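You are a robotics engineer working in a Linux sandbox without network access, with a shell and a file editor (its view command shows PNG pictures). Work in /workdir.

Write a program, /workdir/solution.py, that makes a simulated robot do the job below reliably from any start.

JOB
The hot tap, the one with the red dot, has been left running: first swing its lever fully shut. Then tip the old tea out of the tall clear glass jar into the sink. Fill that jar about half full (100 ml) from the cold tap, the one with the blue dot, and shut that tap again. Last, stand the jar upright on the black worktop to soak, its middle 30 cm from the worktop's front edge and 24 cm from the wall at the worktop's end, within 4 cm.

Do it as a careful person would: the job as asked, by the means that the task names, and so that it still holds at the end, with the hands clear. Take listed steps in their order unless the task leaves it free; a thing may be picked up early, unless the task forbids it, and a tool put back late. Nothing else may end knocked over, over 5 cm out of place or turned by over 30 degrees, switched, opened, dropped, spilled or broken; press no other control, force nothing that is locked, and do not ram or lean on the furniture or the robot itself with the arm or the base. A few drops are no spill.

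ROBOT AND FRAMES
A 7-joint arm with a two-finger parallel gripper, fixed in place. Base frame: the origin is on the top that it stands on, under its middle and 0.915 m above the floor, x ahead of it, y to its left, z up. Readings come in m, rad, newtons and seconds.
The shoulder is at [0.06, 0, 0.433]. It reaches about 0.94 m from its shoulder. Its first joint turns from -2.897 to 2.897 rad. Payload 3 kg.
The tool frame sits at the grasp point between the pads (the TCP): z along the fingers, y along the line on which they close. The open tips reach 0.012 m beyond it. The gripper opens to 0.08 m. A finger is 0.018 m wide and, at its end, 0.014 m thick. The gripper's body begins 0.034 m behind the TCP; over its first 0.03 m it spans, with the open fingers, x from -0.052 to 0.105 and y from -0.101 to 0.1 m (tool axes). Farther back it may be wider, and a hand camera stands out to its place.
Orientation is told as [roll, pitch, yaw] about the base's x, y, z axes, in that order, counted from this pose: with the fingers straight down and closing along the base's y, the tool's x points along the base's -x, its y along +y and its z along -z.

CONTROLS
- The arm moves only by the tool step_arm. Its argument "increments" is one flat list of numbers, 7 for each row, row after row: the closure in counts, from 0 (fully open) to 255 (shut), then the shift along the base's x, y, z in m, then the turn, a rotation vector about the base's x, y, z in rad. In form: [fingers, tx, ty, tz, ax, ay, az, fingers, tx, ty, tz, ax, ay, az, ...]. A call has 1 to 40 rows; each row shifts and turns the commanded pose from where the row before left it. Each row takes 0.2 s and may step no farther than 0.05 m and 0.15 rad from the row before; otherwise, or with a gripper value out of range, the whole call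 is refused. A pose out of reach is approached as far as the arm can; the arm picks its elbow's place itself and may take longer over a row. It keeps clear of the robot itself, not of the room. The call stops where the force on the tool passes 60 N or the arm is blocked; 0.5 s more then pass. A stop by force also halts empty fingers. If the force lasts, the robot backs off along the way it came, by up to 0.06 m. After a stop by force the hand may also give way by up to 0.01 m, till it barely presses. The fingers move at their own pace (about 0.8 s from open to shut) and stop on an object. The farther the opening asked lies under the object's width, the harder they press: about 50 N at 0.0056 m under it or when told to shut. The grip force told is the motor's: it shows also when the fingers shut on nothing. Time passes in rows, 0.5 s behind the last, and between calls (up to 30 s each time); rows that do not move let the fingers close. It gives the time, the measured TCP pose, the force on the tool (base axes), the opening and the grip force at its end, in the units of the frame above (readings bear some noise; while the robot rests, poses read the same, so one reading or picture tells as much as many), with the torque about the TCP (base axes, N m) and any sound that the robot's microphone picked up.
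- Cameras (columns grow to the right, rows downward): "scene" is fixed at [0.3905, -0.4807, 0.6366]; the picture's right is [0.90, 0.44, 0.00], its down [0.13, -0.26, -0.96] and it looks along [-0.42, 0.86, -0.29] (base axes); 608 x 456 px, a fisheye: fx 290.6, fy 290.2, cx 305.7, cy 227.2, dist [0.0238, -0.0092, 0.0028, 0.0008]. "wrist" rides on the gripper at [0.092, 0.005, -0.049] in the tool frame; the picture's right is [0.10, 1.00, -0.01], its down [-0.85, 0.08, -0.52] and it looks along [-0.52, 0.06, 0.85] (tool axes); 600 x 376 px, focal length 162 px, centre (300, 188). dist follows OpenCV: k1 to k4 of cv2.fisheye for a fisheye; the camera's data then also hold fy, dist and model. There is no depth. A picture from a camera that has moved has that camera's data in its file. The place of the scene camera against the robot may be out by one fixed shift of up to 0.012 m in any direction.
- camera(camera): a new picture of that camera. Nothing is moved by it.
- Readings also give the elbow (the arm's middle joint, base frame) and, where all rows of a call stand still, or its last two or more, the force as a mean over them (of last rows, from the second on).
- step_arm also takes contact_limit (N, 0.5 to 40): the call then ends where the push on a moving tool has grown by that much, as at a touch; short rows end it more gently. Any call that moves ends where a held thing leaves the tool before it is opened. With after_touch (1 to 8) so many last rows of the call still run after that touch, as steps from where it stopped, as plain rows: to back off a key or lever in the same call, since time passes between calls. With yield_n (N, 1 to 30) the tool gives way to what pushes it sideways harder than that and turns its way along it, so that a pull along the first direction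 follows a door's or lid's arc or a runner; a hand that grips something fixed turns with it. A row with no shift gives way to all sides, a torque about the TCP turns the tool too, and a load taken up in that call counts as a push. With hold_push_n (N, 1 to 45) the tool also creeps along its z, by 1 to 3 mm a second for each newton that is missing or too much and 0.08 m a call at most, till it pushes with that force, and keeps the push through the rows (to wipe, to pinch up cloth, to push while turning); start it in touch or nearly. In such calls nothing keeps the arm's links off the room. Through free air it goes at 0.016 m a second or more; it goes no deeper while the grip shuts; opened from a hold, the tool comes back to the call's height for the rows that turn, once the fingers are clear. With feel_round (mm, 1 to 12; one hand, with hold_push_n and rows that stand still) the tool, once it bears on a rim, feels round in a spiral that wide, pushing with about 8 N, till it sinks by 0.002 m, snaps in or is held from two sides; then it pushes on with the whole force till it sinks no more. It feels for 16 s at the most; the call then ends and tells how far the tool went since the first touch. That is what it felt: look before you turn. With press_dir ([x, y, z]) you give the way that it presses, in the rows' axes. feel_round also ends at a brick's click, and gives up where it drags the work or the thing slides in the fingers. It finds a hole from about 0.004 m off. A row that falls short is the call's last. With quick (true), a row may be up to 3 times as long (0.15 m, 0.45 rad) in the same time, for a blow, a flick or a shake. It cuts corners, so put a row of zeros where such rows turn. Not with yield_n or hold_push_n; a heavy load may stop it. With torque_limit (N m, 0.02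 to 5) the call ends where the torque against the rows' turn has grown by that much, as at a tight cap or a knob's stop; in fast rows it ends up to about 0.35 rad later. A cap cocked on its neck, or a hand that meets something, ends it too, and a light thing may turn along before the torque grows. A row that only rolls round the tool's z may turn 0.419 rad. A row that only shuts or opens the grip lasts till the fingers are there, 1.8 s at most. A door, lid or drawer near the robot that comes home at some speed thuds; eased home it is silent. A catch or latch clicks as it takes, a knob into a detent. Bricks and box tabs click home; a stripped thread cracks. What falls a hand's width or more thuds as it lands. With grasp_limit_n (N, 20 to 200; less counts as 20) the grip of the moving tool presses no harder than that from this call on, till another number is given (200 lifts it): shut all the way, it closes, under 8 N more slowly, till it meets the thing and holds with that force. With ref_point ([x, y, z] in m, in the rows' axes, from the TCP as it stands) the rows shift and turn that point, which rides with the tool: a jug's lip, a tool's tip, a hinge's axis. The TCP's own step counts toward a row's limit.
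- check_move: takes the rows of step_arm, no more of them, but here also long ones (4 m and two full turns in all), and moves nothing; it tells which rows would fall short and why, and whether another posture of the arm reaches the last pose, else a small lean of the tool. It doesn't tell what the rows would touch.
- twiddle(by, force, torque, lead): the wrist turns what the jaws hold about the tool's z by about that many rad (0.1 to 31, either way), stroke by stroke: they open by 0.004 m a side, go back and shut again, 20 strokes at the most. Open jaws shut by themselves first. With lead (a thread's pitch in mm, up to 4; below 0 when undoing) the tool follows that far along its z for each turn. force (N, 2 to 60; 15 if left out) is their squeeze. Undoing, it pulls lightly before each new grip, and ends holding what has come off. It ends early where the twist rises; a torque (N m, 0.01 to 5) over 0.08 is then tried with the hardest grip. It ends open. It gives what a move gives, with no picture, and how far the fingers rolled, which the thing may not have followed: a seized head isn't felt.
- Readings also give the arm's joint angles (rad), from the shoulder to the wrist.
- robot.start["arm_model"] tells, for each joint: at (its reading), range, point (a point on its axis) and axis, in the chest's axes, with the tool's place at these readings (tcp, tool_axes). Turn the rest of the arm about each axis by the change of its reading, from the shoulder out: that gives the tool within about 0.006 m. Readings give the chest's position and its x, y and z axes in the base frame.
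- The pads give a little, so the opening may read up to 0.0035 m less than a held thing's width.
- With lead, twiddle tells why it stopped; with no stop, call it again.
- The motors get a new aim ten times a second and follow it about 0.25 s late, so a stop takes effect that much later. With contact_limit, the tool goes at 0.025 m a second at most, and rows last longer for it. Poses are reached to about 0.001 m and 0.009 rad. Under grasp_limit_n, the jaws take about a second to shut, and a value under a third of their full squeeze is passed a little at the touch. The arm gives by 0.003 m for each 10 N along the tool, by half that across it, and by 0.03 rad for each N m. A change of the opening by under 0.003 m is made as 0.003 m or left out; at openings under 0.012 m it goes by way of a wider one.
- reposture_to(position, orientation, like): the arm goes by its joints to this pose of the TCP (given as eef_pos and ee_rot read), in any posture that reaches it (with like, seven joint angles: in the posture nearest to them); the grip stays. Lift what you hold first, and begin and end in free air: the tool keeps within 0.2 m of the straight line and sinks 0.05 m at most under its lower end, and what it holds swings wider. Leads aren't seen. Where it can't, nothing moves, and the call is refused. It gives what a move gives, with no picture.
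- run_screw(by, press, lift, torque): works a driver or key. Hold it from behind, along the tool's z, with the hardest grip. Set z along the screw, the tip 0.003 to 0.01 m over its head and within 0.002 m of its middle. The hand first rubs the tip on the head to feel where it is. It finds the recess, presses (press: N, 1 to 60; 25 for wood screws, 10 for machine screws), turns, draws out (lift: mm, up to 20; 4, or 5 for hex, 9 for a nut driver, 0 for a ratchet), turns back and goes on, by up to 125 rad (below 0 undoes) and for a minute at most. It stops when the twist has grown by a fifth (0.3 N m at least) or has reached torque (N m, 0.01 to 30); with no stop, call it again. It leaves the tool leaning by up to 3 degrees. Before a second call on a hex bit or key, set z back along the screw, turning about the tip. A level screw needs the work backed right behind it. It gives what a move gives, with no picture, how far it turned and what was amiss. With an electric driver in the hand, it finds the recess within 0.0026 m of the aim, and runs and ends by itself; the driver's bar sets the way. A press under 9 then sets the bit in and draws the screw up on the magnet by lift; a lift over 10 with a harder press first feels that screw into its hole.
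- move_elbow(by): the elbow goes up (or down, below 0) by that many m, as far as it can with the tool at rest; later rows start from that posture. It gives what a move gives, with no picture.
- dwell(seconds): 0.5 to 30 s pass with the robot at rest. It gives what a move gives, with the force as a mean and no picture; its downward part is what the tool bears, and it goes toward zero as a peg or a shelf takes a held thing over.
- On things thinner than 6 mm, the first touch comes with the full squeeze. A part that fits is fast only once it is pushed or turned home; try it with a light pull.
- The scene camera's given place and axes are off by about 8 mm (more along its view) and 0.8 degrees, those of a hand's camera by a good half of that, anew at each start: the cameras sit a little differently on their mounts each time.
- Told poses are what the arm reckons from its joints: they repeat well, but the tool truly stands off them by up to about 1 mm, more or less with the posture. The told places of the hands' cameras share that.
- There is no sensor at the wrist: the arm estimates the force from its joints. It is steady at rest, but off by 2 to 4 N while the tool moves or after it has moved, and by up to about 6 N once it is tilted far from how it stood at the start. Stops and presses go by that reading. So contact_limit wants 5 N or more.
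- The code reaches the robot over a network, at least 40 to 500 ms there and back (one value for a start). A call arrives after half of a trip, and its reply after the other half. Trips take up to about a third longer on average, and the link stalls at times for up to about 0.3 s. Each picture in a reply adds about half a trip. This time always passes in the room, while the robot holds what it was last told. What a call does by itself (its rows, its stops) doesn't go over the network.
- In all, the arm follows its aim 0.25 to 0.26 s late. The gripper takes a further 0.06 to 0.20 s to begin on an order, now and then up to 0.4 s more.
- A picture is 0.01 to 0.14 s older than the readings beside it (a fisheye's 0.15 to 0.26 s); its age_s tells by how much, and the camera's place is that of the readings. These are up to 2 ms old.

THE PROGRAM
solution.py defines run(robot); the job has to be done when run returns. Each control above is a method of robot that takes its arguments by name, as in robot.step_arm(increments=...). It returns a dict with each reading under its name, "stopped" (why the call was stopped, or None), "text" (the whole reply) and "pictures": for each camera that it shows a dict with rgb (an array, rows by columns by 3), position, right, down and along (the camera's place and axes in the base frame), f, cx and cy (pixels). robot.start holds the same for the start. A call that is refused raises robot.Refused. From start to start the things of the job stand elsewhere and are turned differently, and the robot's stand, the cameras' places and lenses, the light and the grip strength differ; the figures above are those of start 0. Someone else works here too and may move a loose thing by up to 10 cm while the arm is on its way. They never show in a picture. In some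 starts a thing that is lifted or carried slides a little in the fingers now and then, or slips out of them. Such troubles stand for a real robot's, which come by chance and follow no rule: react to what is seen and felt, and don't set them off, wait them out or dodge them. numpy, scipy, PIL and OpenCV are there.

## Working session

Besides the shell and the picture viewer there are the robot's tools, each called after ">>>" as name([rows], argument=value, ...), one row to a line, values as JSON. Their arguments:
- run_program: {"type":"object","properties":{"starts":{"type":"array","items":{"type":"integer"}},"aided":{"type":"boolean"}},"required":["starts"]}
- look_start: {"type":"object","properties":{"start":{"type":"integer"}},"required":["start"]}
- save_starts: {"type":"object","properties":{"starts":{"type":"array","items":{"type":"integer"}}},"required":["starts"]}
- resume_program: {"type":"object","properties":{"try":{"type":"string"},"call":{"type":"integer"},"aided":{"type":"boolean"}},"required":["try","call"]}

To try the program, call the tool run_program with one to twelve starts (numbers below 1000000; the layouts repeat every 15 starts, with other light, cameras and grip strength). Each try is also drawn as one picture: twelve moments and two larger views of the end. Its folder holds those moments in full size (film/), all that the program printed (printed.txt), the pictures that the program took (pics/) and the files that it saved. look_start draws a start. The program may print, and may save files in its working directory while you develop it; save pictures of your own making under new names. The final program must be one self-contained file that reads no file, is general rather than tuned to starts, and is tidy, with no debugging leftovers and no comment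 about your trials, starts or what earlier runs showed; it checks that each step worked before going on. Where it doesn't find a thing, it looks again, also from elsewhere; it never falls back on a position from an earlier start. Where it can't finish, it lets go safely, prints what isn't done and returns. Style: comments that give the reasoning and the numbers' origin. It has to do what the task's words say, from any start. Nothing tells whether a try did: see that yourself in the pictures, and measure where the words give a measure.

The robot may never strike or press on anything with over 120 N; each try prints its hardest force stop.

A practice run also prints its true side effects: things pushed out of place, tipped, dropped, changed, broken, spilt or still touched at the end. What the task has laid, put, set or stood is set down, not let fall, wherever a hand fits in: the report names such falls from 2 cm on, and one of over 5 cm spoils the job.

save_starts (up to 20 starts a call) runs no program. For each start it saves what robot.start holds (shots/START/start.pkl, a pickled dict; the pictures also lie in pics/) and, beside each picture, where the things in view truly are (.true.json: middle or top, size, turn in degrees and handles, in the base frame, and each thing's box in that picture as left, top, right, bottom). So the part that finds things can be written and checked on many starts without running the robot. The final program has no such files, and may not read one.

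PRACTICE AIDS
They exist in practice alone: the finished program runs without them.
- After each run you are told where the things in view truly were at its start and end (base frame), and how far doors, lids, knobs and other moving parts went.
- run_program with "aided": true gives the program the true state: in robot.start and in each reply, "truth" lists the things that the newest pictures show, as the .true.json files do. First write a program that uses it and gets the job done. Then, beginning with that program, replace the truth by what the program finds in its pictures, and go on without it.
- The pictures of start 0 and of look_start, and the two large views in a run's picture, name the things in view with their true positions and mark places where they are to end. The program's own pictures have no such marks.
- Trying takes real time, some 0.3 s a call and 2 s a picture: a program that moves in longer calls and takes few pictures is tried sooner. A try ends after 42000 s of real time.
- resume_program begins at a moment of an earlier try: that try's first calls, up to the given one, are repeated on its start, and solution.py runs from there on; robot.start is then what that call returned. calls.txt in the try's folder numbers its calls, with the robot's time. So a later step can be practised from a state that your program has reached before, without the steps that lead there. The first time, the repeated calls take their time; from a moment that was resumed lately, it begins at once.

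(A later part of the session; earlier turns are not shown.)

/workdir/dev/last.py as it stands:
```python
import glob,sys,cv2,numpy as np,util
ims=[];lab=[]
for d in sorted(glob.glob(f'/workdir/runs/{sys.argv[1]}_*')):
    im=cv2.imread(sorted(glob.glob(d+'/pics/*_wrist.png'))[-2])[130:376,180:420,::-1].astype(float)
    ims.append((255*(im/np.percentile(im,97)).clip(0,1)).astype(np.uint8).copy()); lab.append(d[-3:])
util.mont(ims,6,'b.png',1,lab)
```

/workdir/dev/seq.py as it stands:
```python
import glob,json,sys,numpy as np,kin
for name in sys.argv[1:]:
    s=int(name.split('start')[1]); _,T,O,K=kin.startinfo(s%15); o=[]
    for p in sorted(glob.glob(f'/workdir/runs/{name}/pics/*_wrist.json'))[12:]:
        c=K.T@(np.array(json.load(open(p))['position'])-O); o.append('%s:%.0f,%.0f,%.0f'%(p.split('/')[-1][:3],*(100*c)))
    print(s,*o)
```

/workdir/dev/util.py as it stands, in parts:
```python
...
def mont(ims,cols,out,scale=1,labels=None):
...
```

View /workdir/dev/a.png

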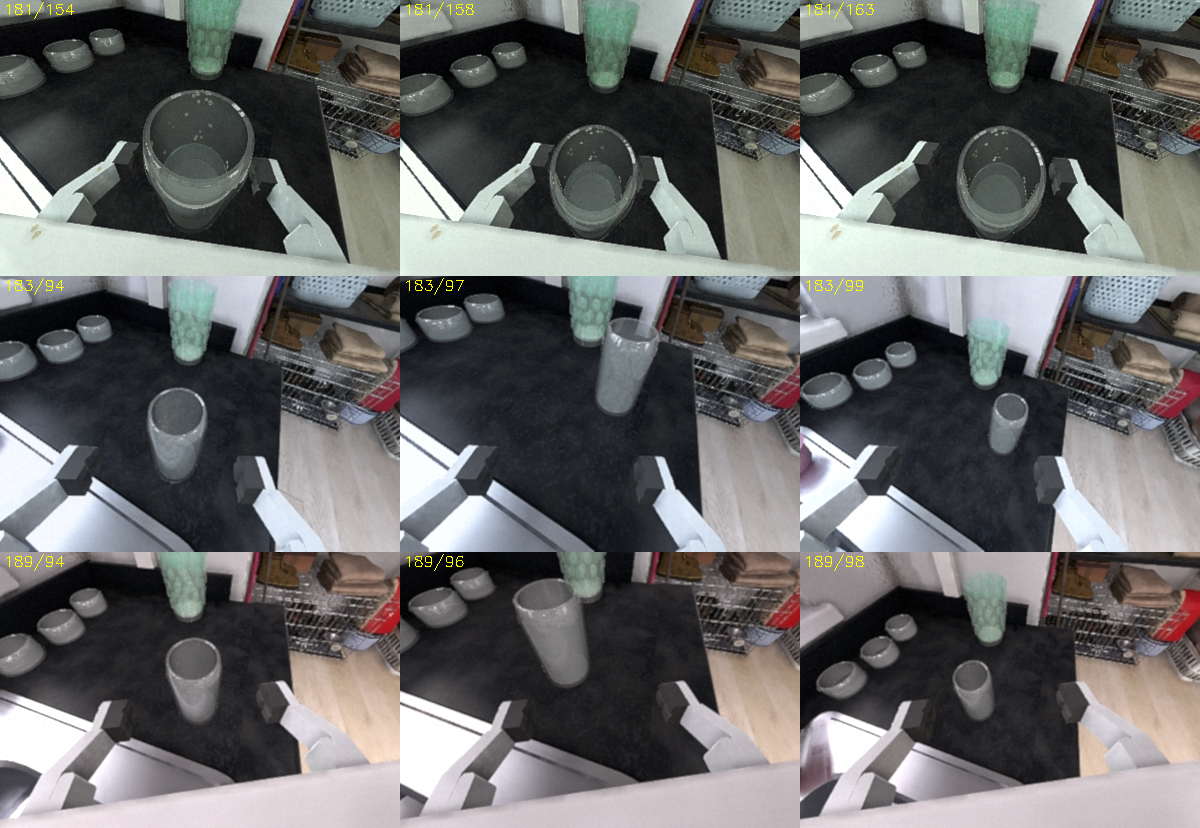

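>>> run_program(starts=[192,193,194,5007,31338,77779,250001,604212])

```text
start 192: the program ran to its end; ended at 262 s after 139 calls; force stops 0; side effects: none; picture: runs/017_start192/film.png
truly, at the start (base frame, m): hot tap lever middle [0.313, 0.185, 0.129], turned to 40.0 degrees (shut 0.0, open 90.0); small glass jar middle [0.795, -0.061, 0.044], turned 104.0 degrees; sink middle [0.152, 0.019, -0.09], turned -94.0 degrees; worktop end top [0.807, -0.081, -0.013], turned -94.0 degrees; hand soap pump middle [0.478, 0.241, 0.177], slid to -0.0 (shut 0.0, open 0.013); cold tap lever middle [0.487, 0.169, 0.129], turned to 0.0 degrees (shut 0.0, open 90.0); hand soap bottle middle [0.482, 0.247, 0.07], turned -33.0 degrees; bottle brush middle [0.157, 0.268, 0.01], turned -4.0 degrees; pink dosing cup middle [0.595, 0.18, 0.016], turned -100.0 degrees; sink window sash middle [0.525, 0.385, 0.662], turned to 0.0 degrees (shut 0.0, open 60.0)
truly, at the end (base frame, m): hot tap lever middle [0.307, 0.184, 0.129], turned to -0.0 degrees (shut 0.0, open 90.0); small glass jar middle [0.772, 0.01, 0.044], turned 108.0 degrees; sink middle [0.152, 0.019, -0.09], turned -94.0 degrees; worktop end top [0.807, -0.081, -0.013], turned -94.0 degrees; cold tap lever middle [0.487, 0.169, 0.129], turned to -0.0 degrees (shut 0.0, open 90.0); hand soap pump middle [0.478, 0.241, 0.177], slid to -0.0 (shut 0.0, open 0.013); hand soap bottle middle [0.482, 0.247, 0.07], turned -33.0 degrees; pink dosing cup middle [0.595, 0.18, 0.016], turned -100.0 degrees; sink plug middle [0.485, -0.107, -0.149], turned -95.0 degrees; bottle brush middle [0.157, 0.268, 0.01], turned -4.0 degrees; glass ramekin middle [0.727, 0.209, 0.006], turned -53.0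 degrees
truly, parts that move: hot tap lever turns from 0 (shut) to 90 (open) degrees: 40 at the start, -0 to 40 on the way, -0 at the end; hand soap pump slides from 0 (shut) to 13 (open) mm: -0 at the start, -0 to -0 on the way, -0 at the end; cold tap lever turns from 0 (shut) to 90 (open) degrees: 0 at the start, 0 to 12.7 on the way, -0 at the end; sink window sash turns from 0 (shut) to 60 (open) degrees: 0 at the start, 0 to 0 on the way, 0 at the end
Done: both taps are shut, and the jar stands in its place with about 102 ml.

start 193: the program ran to its end; ended at 216 s after 141 calls; force stops 0; side effects: none; picture: runs/017_start193/film.png
truly, at the start (base frame, m): hot tap lever middle [0.039, 0.411, 0.132], turned to 40.0 degrees (shut 0.0, open 90.0); small glass jar middle [0.648, 0.504, 0.048], turned -1.0 degrees; sink middle [0.074, 0.183, -0.086], turned -41.0 degrees; worktop end top [0.55, 0.644, -0.01], turned -41.0 degrees; hand soap pump middle [0.095, 0.577, 0.181], slid to -0.0 (shut 0.0, open 0.013); cold tap lever middle [0.158, 0.54, 0.132], turned to 0.0 degrees (shut 0.0, open 90.0); hand soap bottle middle [0.092, 0.583, 0.073], turned 20.0 degrees; sink window sash middle [0.009, 0.701, 0.665], turned to 0.0 degrees (shut 0.0, open 60.0); bottle brush middle [-0.12, 0.337, 0.014], turned 49.0 degrees; pink dosing cup middle [0.241, 0.654, 0.019], turned -94.0 degrees
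truly, at the end (base frame, m): hot tap lever middle [0.037, 0.406, 0.132], turned to -0.0 degrees (shut 0.0, open 90.0); small glass jar middle [0.458, 0.67, 0.048], turned 12.0 degrees; sink middle [0.074, 0.183, -0.086], turned -41.0 degrees; worktop end top [0.55, 0.644, -0.01], turned -41.0 degrees; cold tap lever middle [0.158, 0.54, 0.132], turned to -0.0 degrees (shut 0.0, open 90.0); hand soap pump middle [0.095, 0.577, 0.181], slid to -0.0 (shut 0.0, open 0.013); hand soap bottle middle [0.092, 0.583, 0.073], turned 20.0 degrees; pink dosing cup middle [0.241, 0.654, 0.019], turned -94.0 degrees; sink plug middle [0.354, 0.383, -0.146], turned -81.0 degrees; bottle brush middle [-0.12, 0.337, 0.014], turned 49.0 degrees; glass ramekin middle [0.266, 0.749, 0.01], turned -11.0 degrees
truly, parts that move: hot tap lever turns from 0 (shut) to 90 (open) degrees: 40 at the start, -0 to 40 on the way, -0 at the end; hand soap pump slides from 0 (shut) to 13 (open) mm: -0 at the start, -0 to -0 on the way, -0 at the end; cold tap lever turns from 0 (shut) to 90 (open) degrees: 0 at the start, 0 to 12.4 on the way, -0 at the end; sink window sash turns from 0 (shut) to 60 (open) degrees: 0 at the start, 0 to 0 on the way, 0 at the end
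Done: both taps are shut, and the jar stands in its place with about 104 ml.

start 194: the program ran to its end; ended at 281 s after 157 calls; force stops 0; side effects: none; picture: runs/017_start194/film.png
truly, at the start (base frame, m): hot tap lever middle [0.316, 0.218, 0.128], turned to 40.0 degrees (shut 0.0, open 90.0); small glass jar middle [0.731, 0.165, 0.043], turned 11.0 degrees; sink middle [0.175, 0.035, -0.091], turned -87.0 degrees; worktop end top [0.838, 0.01, -0.015], turned -87.0 degrees; green tumbler middle [0.952, 0.031, 0.068], turned -87.0 degrees
truly, at the end (base frame, m): hot tap lever middle [0.311, 0.215, 0.128], turned to -0.0 degrees (shut 0.0, open 90.0); small glass jar middle [0.795, 0.094, 0.043], turned -39.0 degrees; sink middle [0.175, 0.035, -0.091], turned -87.0 degrees; worktop end top [0.838, 0.01, -0.015], turned -87.0 degrees; cold tap lever middle [0.491, 0.221, 0.128], turned to -0.0 degrees (shut 0.0, open 90.0); hand soap pump middle [0.474, 0.292, 0.176], slid to -0.0 (shut 0.0, open 0.013); hand soap bottle middle [0.477, 0.299, 0.068], turned -27.0 degrees; pink dosing cup middle [0.602, 0.247, 0.015], turned -120.0 degrees; sink plug middle [0.512, -0.043, -0.151], turned -102.0 degrees; bottle brush middle [0.152, 0.282, 0.009], turned 3.0 degrees; glass ramekin middle [0.716, 0.286, 0.005], turned -95.0 degrees
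truly, parts that move: hot tap lever turns from 0 (shut) to 90 (open) degrees: 40 at the start, -0 to 40 on the way, -0 at the end; cold tap lever turns from 0 (shut) to 90 (open) degrees: 0 at the start, 0 to 15.5 on the way, -0 at the end; hand soap pump slides from 0 (shut) to 13 (open) mm: -0 at the start, -0 to -0 on the way, -0 at the end
Done: both taps are shut, and the jar stands in its place with about 105 ml.

start 5007: the program ran to its end; ended at 222 s after 140 calls; force stops 0; side effects: none; picture: runs/017_start5007/film.png
truly, at the start (base frame, m): hot tap lever middle [0.313, 0.185, 0.129], turned to 40.0 degrees (shut 0.0, open 90.0); small glass jar middle [0.795, -0.061, 0.044], turned 104.0 degrees; sink middle [0.152, 0.019, -0.09], turned -94.0 degrees; worktop end top [0.807, -0.081, -0.013], turned -94.0 degrees; cold tap lever middle [0.487, 0.169, 0.129], turned to 0.0 degrees (shut 0.0, open 90.0); hand soap pump middle [0.478, 0.241, 0.177], slid to -0.0 (shut 0.0, open 0.013); hand soap bottle middle [0.482, 0.247, 0.07], turned -33.0 degrees; pink dosing cup middle [0.595, 0.18, 0.016], turned -100.0 degrees; glass ramekin middle [0.727, 0.209, 0.006], turned -53.0 degrees; glass ramekin middle [0.803, 0.18, 0.006], turned -94.0 degrees
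truly, at the end (base frame, m): hot tap lever middle [0.307, 0.184, 0.129], turned to -0.0 degrees (shut 0.0, open 90.0); small glass jar middle [0.77, 0.007, 0.044], turned 109.0 degrees; sink middle [0.152, 0.019, -0.09], turned -94.0 degrees; worktop end top [0.807, -0.081, -0.013], turned -94.0 degrees; cold tap lever middle [0.487, 0.169, 0.129], turned to -0.0 degrees (shut 0.0, open 90.0); hand soap pump middle [0.478, 0.241, 0.177], slid to -0.0 (shut 0.0, open 0.013); hand soap bottle middle [0.482, 0.247, 0.07], turned -33.0 degrees; pink dosing cup middle [0.595, 0.18, 0.016], turned -100.0 degrees; sink plug middle [0.485, -0.107, -0.149], turned -95.0 degrees; bottle brush middle [0.157, 0.268, 0.01], turned -4.0 degrees; glass ramekin middle [0.727, 0.209, 0.006], turned -53.0 degrees
truly, parts that move: hot tap lever turns from 0 (shut) to 90 (open) degrees: 40 at the start, -0 to 40 on the way, -0 at the end; cold tap lever turns from 0 (shut) to 90 (open) degrees: 0 at the start, 0 to 12.8 on the way, -0 at the end; hand soap pump slides from 0 (shut) to 13 (open) mm: -0 at the start, -0 to -0 on the way, -0 at the end
Done: both taps are shut, and the jar stands in its place with about 100 ml.

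start 31338: the program ran to its end; ended at 349 s after 178 calls; force stops 0; side effects: none; picture: runs/017_start31338/film.png
truly, at the start (base frame, m): hot tap lever middle [0.072, 0.412, 0.128], turned to 40.0 degrees (shut 0.0, open 90.0); small glass jar middle [0.629, 0.535, 0.043], turned 158.0 degrees; sink middle [0.109, 0.183, -0.091], turned -40.0 degrees; worktop end top [0.582, 0.648, -0.014], turned -40.0 degrees; cold tap lever middle [0.19, 0.541, 0.128], turned to 0.0 degrees (shut 0.0, open 90.0); hand soap pump middle [0.127, 0.577, 0.176], slid to -0.0 (shut 0.0, open 0.013); hand soap bottle middle [0.124, 0.584, 0.069], turned 20.0 degrees; pink dosing cup middle [0.296, 0.615, 0.015], turned -23.0 degrees
truly, at the end (base frame, m): hot tap lever middle [0.07, 0.406, 0.128], turned to -0.0 degrees (shut 0.0, open 90.0); small glass jar middle [0.489, 0.675, 0.043], turned 171.0 degrees; sink middle [0.109, 0.183, -0.091], turned -40.0 degrees; worktop end top [0.582, 0.648, -0.014], turned -40.0 degrees; cold tap lever middle [0.19, 0.541, 0.128], turned to -0.0 degrees (shut 0.0, open 90.0); hand soap pump middle [0.127, 0.577, 0.176], slid to -0.0 (shut 0.0, open 0.013); pink dosing cup middle [0.296, 0.615, 0.015], turned -23.0 degrees; hand soap bottle middle [0.124, 0.584, 0.069], turned 20.0 degrees; sink plug middle [0.43, 0.421, -0.15], turned -87.0 degrees; bottle brush middle [-0.087, 0.336, 0.009], turned 50.0 degrees
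truly, parts that move: hot tap lever turns from 0 (shut) to 90 (open) degrees: 40 at the start, -0 to 40 on the way, -0 at the end; cold tap lever turns from 0 (shut) to 90 (open) degrees: 0 at the start, 0 to 11.2 on the way, -0 at the end; hand soap pump slides from 0 (shut) to 13 (open) mm: -0 at the start, -0 to -0 on the way, -0 at the end
Done: both taps are shut, and the jar stands in its place with about 110 ml.

start 77779: the program ran to its end; ended at 302 s after 159 calls; force stops 0; side effects: none; picture: runs/017_start77779/film.png
truly, at the start (base frame, m): hot tap lever middle [0.084, 0.428, 0.136], turned to 40.0 degrees (shut 0.0, open 90.0); small glass jar middle [0.463, 0.664, 0.051], turned -49.0 degrees; sink middle [0.12, 0.2, -0.083], turned -40.0 degrees; worktop end top [0.593, 0.664, -0.007], turned -40.0 degrees
truly, at the end (base frame, m): hot tap lever middle [0.082, 0.423, 0.136], turned to -0.0 degrees (shut 0.0, open 90.0); small glass jar middle [0.504, 0.692, 0.051], turned -70.0 degrees; sink middle [0.12, 0.2, -0.083], turned -40.0 degrees; worktop end top [0.593, 0.664, -0.007], turned -40.0 degrees; cold tap lever middle [0.201, 0.557, 0.136], turned to -0.0 degrees (shut 0.0, open 90.0); hand soap pump middle [0.138, 0.594, 0.184], slid to -0.0 (shut 0.0, open 0.013); pink dosing cup middle [0.282, 0.628, 0.023], turned -37.0 degrees; hand soap bottle middle [0.135, 0.6, 0.076], turned 20.0 degrees; sink plug middle [0.383, 0.407, -0.143], turned -7.0 degrees; bottle brush middle [-0.076, 0.353, 0.017], turned 50.0 degrees; glass ramekin middle [0.304, 0.773, 0.013], turned -55.0 degrees
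truly, parts that move: hot tap lever turns from 0 (shut) to 90 (open) degrees: 40 at the start, -0 to 40 on the way, -0 at the end; cold tap lever turns from 0 (shut) to 90 (open) degrees: 0 at the start, 0 to 12.5 on the way, -0 at the end; hand soap pump slides from 0 (shut) to 13 (open) mm: -0 at the start, -0 to -0 on the way, -0 at the end
Done: both taps are shut, and the jar stands in its place with about 104 ml.

start 250001: the program ran to its end; ended at 287 s after 176 calls; force stops 0; side effects: none; picture: runs/017_start250001/film.png
truly, at the start (base frame, m): hot tap lever middle [0.046, 0.428, 0.13], turned to 40.0 degrees (shut 0.0, open 90.0); small glass jar middle [0.617, 0.552, 0.046], turned -128.0 degrees; sink middle [0.09, 0.201, -0.088], turned -38.0 degrees; worktop end top [0.547, 0.682, -0.012], turned -38.0 degrees
truly, at the end (base frame, m): hot tap lever middle [0.044, 0.423, 0.13], turned to -0.0 degrees (shut 0.0, open 90.0); small glass jar middle [0.453, 0.704, 0.045], turned -123.0 degrees; sink middle [0.09, 0.201, -0.088], turned -38.0 degrees; worktop end top [0.547, 0.682, -0.012], turned -38.0 degrees; cold tap lever middle [0.159, 0.561, 0.13], turned to -0.0 degrees (shut 0.0, open 90.0); hand soap pump middle [0.095, 0.596, 0.179], slid to -0.0 (shut 0.0, open 0.013); hand soap bottle middle [0.091, 0.602, 0.071], turned 22.0 degrees; pink dosing cup middle [0.235, 0.674, 0.017], turned -31.0 degrees; sink plug middle [0.365, 0.447, -0.148], turned -84.0 degrees; bottle brush middle [-0.111, 0.347, 0.012], turned 52.0 degrees; glass ramekin middle [0.256, 0.78, 0.008], turned -2.0 degrees
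truly, parts that move: hot tap lever turns from 0 (shut) to 90 (open) degrees: 40 at the start, -0 to 40 on the way, -0 at the end; cold tap lever turns from 0 (shut) to 90 (open) degrees: 0 at the start, 0 to 11.7 on the way, -0 at the end; hand soap pump slides from 0 (shut) to 13 (open) mm: -0 at the start, -0 to -0 on the way, -0 at the end
Done: both taps are shut, and the jar stands in its place with about 100 ml.

start 604212: the program ran to its end; ended at 237 s after 140 calls; force stops 0; side effects: none; picture: runs/017_start604212/film.png
truly, at the start (base frame, m): hot tap lever middle [0.313, 0.185, 0.129], turned to 40.0 degrees (shut 0.0, open 90.0); small glass jar middle [0.795, -0.061, 0.044], turned 104.0 degrees; sink middle [0.152, 0.019, -0.09], turned -94.0 degrees; worktop end top [0.807, -0.081, -0.013], turned -94.0 degrees
truly, at the end (base frame, m): hot tap lever middle [0.307, 0.184, 0.129], turned to -0.0 degrees (shut 0.0, open 90.0); small glass jar middle [0.775, 0.009, 0.044], turned 108.0 degrees; sink middle [0.152, 0.019, -0.09], turned -94.0 degrees; worktop end top [0.807, -0.081, -0.013], turned -94.0 degrees; cold tap lever middle [0.487, 0.169, 0.129], turned to -0.0 degrees (shut 0.0, open 90.0); hand soap pump middle [0.478, 0.241, 0.177], slid to -0.0 (shut 0.0, open 0.013); hand soap bottle middle [0.482, 0.247, 0.07], turned -33.0 degrees; pink dosing cup middle [0.595, 0.18, 0.016], turned -100.0 degrees; sink plug middle [0.485, -0.107, -0.149], turned -95.0 degrees; bottle brush middle [0.157, 0.268, 0.01], turned -4.0 degrees; glass ramekin middle [0.727, 0.209, 0.006], turned -53.0 degrees
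truly, parts that move: hot tap lever turns from 0 (shut) to 90 (open) degrees: 40 at the start, -0 to 40 on the way, -0 at the end; cold tap lever turns from 0 (shut) to 90 (open) degrees: 0 at the start, 0 to 11.9 on the way, -0 at the end; hand soap pump slides from 0 (shut) to 13 (open) mm: -0 at the start, -0 to -0 on the way, -0 at the end
Done: both taps are shut, and the jar stands in its place with about 101 ml.
```

```bash
cd /workdir/dev; python seq.py 017_start194 017_start31338 017_start77779 017_start250001; python last.py 017; cmp main.py ../solution.py && echo clean
```

```text
194 042:39,-18,32 045:40,-18,24 047:40,-17,18 050:41,-12,17 055:41,-11,20 059:39,-32,20 063:13,-24,17 068:13,-24,17 071:39,-32,20 075:39,-32,17 079:35,-34,32 089:12,-23,24 093:9,-14,35 095:10,-9,34 097:15,-5,32 100:7,-4,34 102:3,-8,32 112:12,-23,24 115:33,-35,31 117:34,-34,24 120:34,-34,18 122:39,-33,17 126:39,-32,20 130:13,-24,17 132:13,-20,12 142:13,-24,17 146:39,-32,20 149:39,-32,17 152:34,-34,32 163:12,-23,24 166:33,-35,31 168:33,-35,24 171:34,-35,18 173:38,-33,17 177:39,-33,20 180:45,-17,20 184:45,-17,17 187:40,-20,32
31338 043:37,-39,31 046:37,-39,25 048:37,-39,19 051:42,-37,17 056:43,-37,20 059:39,-33,20 063:13,-24,17 068:13,-24,17 071:39,-33,20 076:39,-33,17 079:35,-35,32 089:13,-23,24 093:33,-36,31 095:34,-35,24 098:34,-35,18 100:34,-35,32 102:46,-19,35 105:26,-27,35 107:25,-45,35 110:34,-43,31 113:35,-43,24 115:35,-43,19 117:40,-42,17 122:41,-41,20 123:41,-41,20 126:41,-41,20 130:36,-43,32 133:35,-43,31 136:35,-43,24 138:35,-43,19 140:40,-41,17 145:41,-41,20 148:39,-33,20 151:13,-24,17 154:14,-20,12 166:13,-24,17 170:39,-33,20 173:39,-33,17 176:34,-35,32 187:13,-23,24 190:33,-36,31 192:33,-36,24 194:33,-36,19 197:38,-34,17 201:39,-33,20 204:45,-18,20 208:45,-18,17 211:41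,-21,32
77779 043:37,-21,32 046:37,-21,25 048:37,-21,19 051:41,-17,17 056:41,-17,20 059:39,-33,21 063:13,-24,18 068:13,-24,18 071:39,-33,21 076:39,-33,18 079:34,-35,33 089:13,-22,24 093:33,-36,32 095:33,-36,25 098:34,-35,19 100:38,-34,18 105:39,-33,21 108:13,-24,18 110:14,-19,13 122:13,-24,18 126:39,-33,21 129:39,-33,18 133:34,-35,33 143:13,-23,24 147:33,-36,32 149:33,-35,25 151:34,-35,19 153:38,-33,18 158:39,-33,21 159:39,-33,21 162:39,-33,20 166:35,-35,33 169:33,-36,32 171:33,-36,25 173:34,-36,19 176:38,-33,17 180:39,-33,21 183:45,-18,21 187:45,-18,18 190:41,-20,33
250001 040:36,-41,32 043:36,-41,25 045:37,-41,19 048:42,-39,17 052:43,-39,20 056:39,-33,21 059:13,-24,17 065:13,-24,17 068:39,-33,20 072:39,-33,17 076:35,-35,32 086:13,-23,24 090:33,-36,31 092:34,-35,24 095:34,-35,18 097:39,-33,17 102:39,-33,20 105:13,-24,17 107:14,-19,12 123:13,-24,17 126:39,-33,20 130:39,-33,17 133:35,-35,32 136:33,-36,31 139:34,-35,24 141:34,-35,19 143:39,-33,17 148:39,-33,20 151:13,-24,17 155:13,-24,17 157:14,-19,12 163:13,-24,17 166:39,-33,20 169:39,-33,17 173:35,-35,32 183:13,-23,24 186:33,-36,32 188:34,-35,24 191:34,-35,19 193:39,-33,17 197:39,-33,20 200:45,-17,20 204:45,-17,17 207:40,-20,32
clean
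```

```bash
cd /workdir/dev; python - <<'E'
import cv2,util
L=[(194,89),(194,112),(31338,98),(31338,122),(77779,153),(77779,158)]
util.mont([cv2.imread(f'/workdir/runs/017_start{s}/pics/{n:03d}_wrist.png')[90:,100:500,::-1].copy() for s,n in L],3,'a.png',1,[f'{s}/{n}' for s,n in L])
E
```

```text
(no output)
```

View /workdir/dev/b.png

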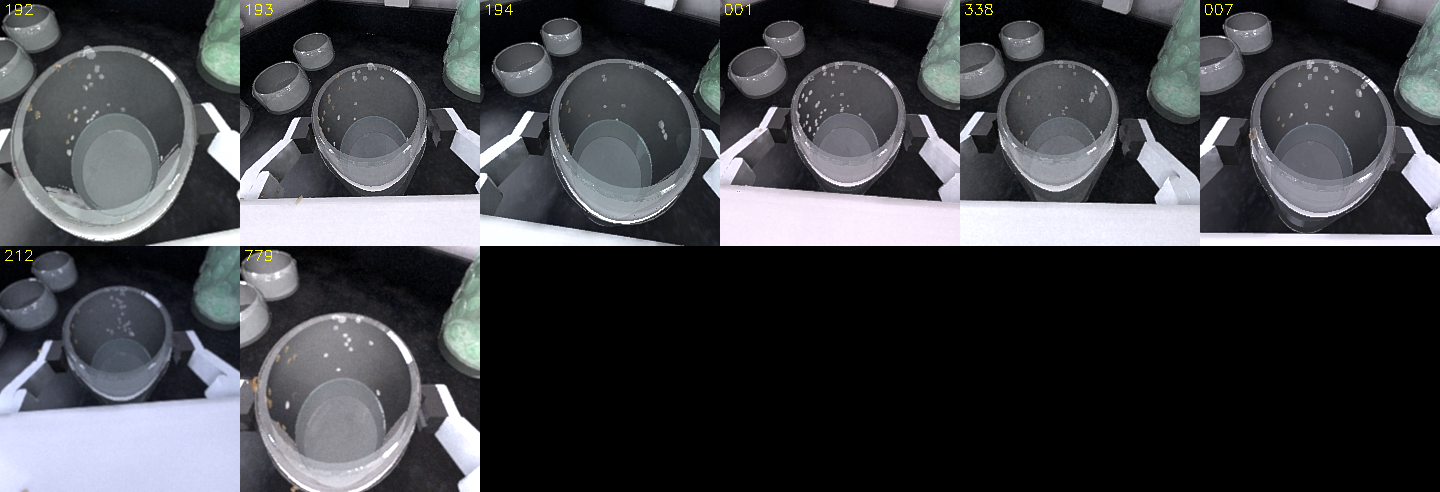

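View /workdir/dev/a.png

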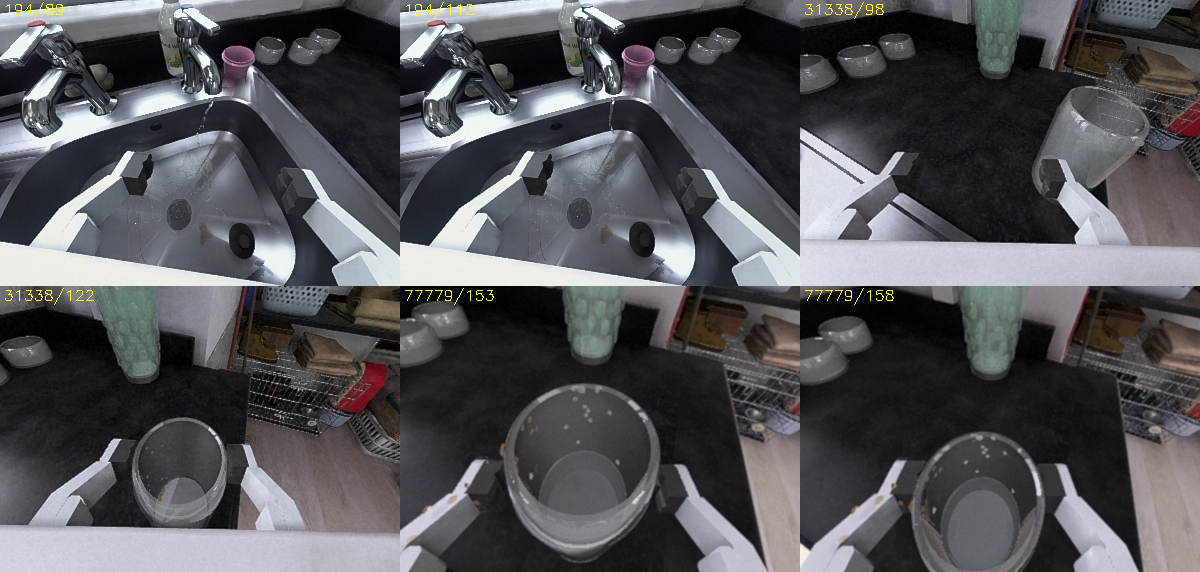

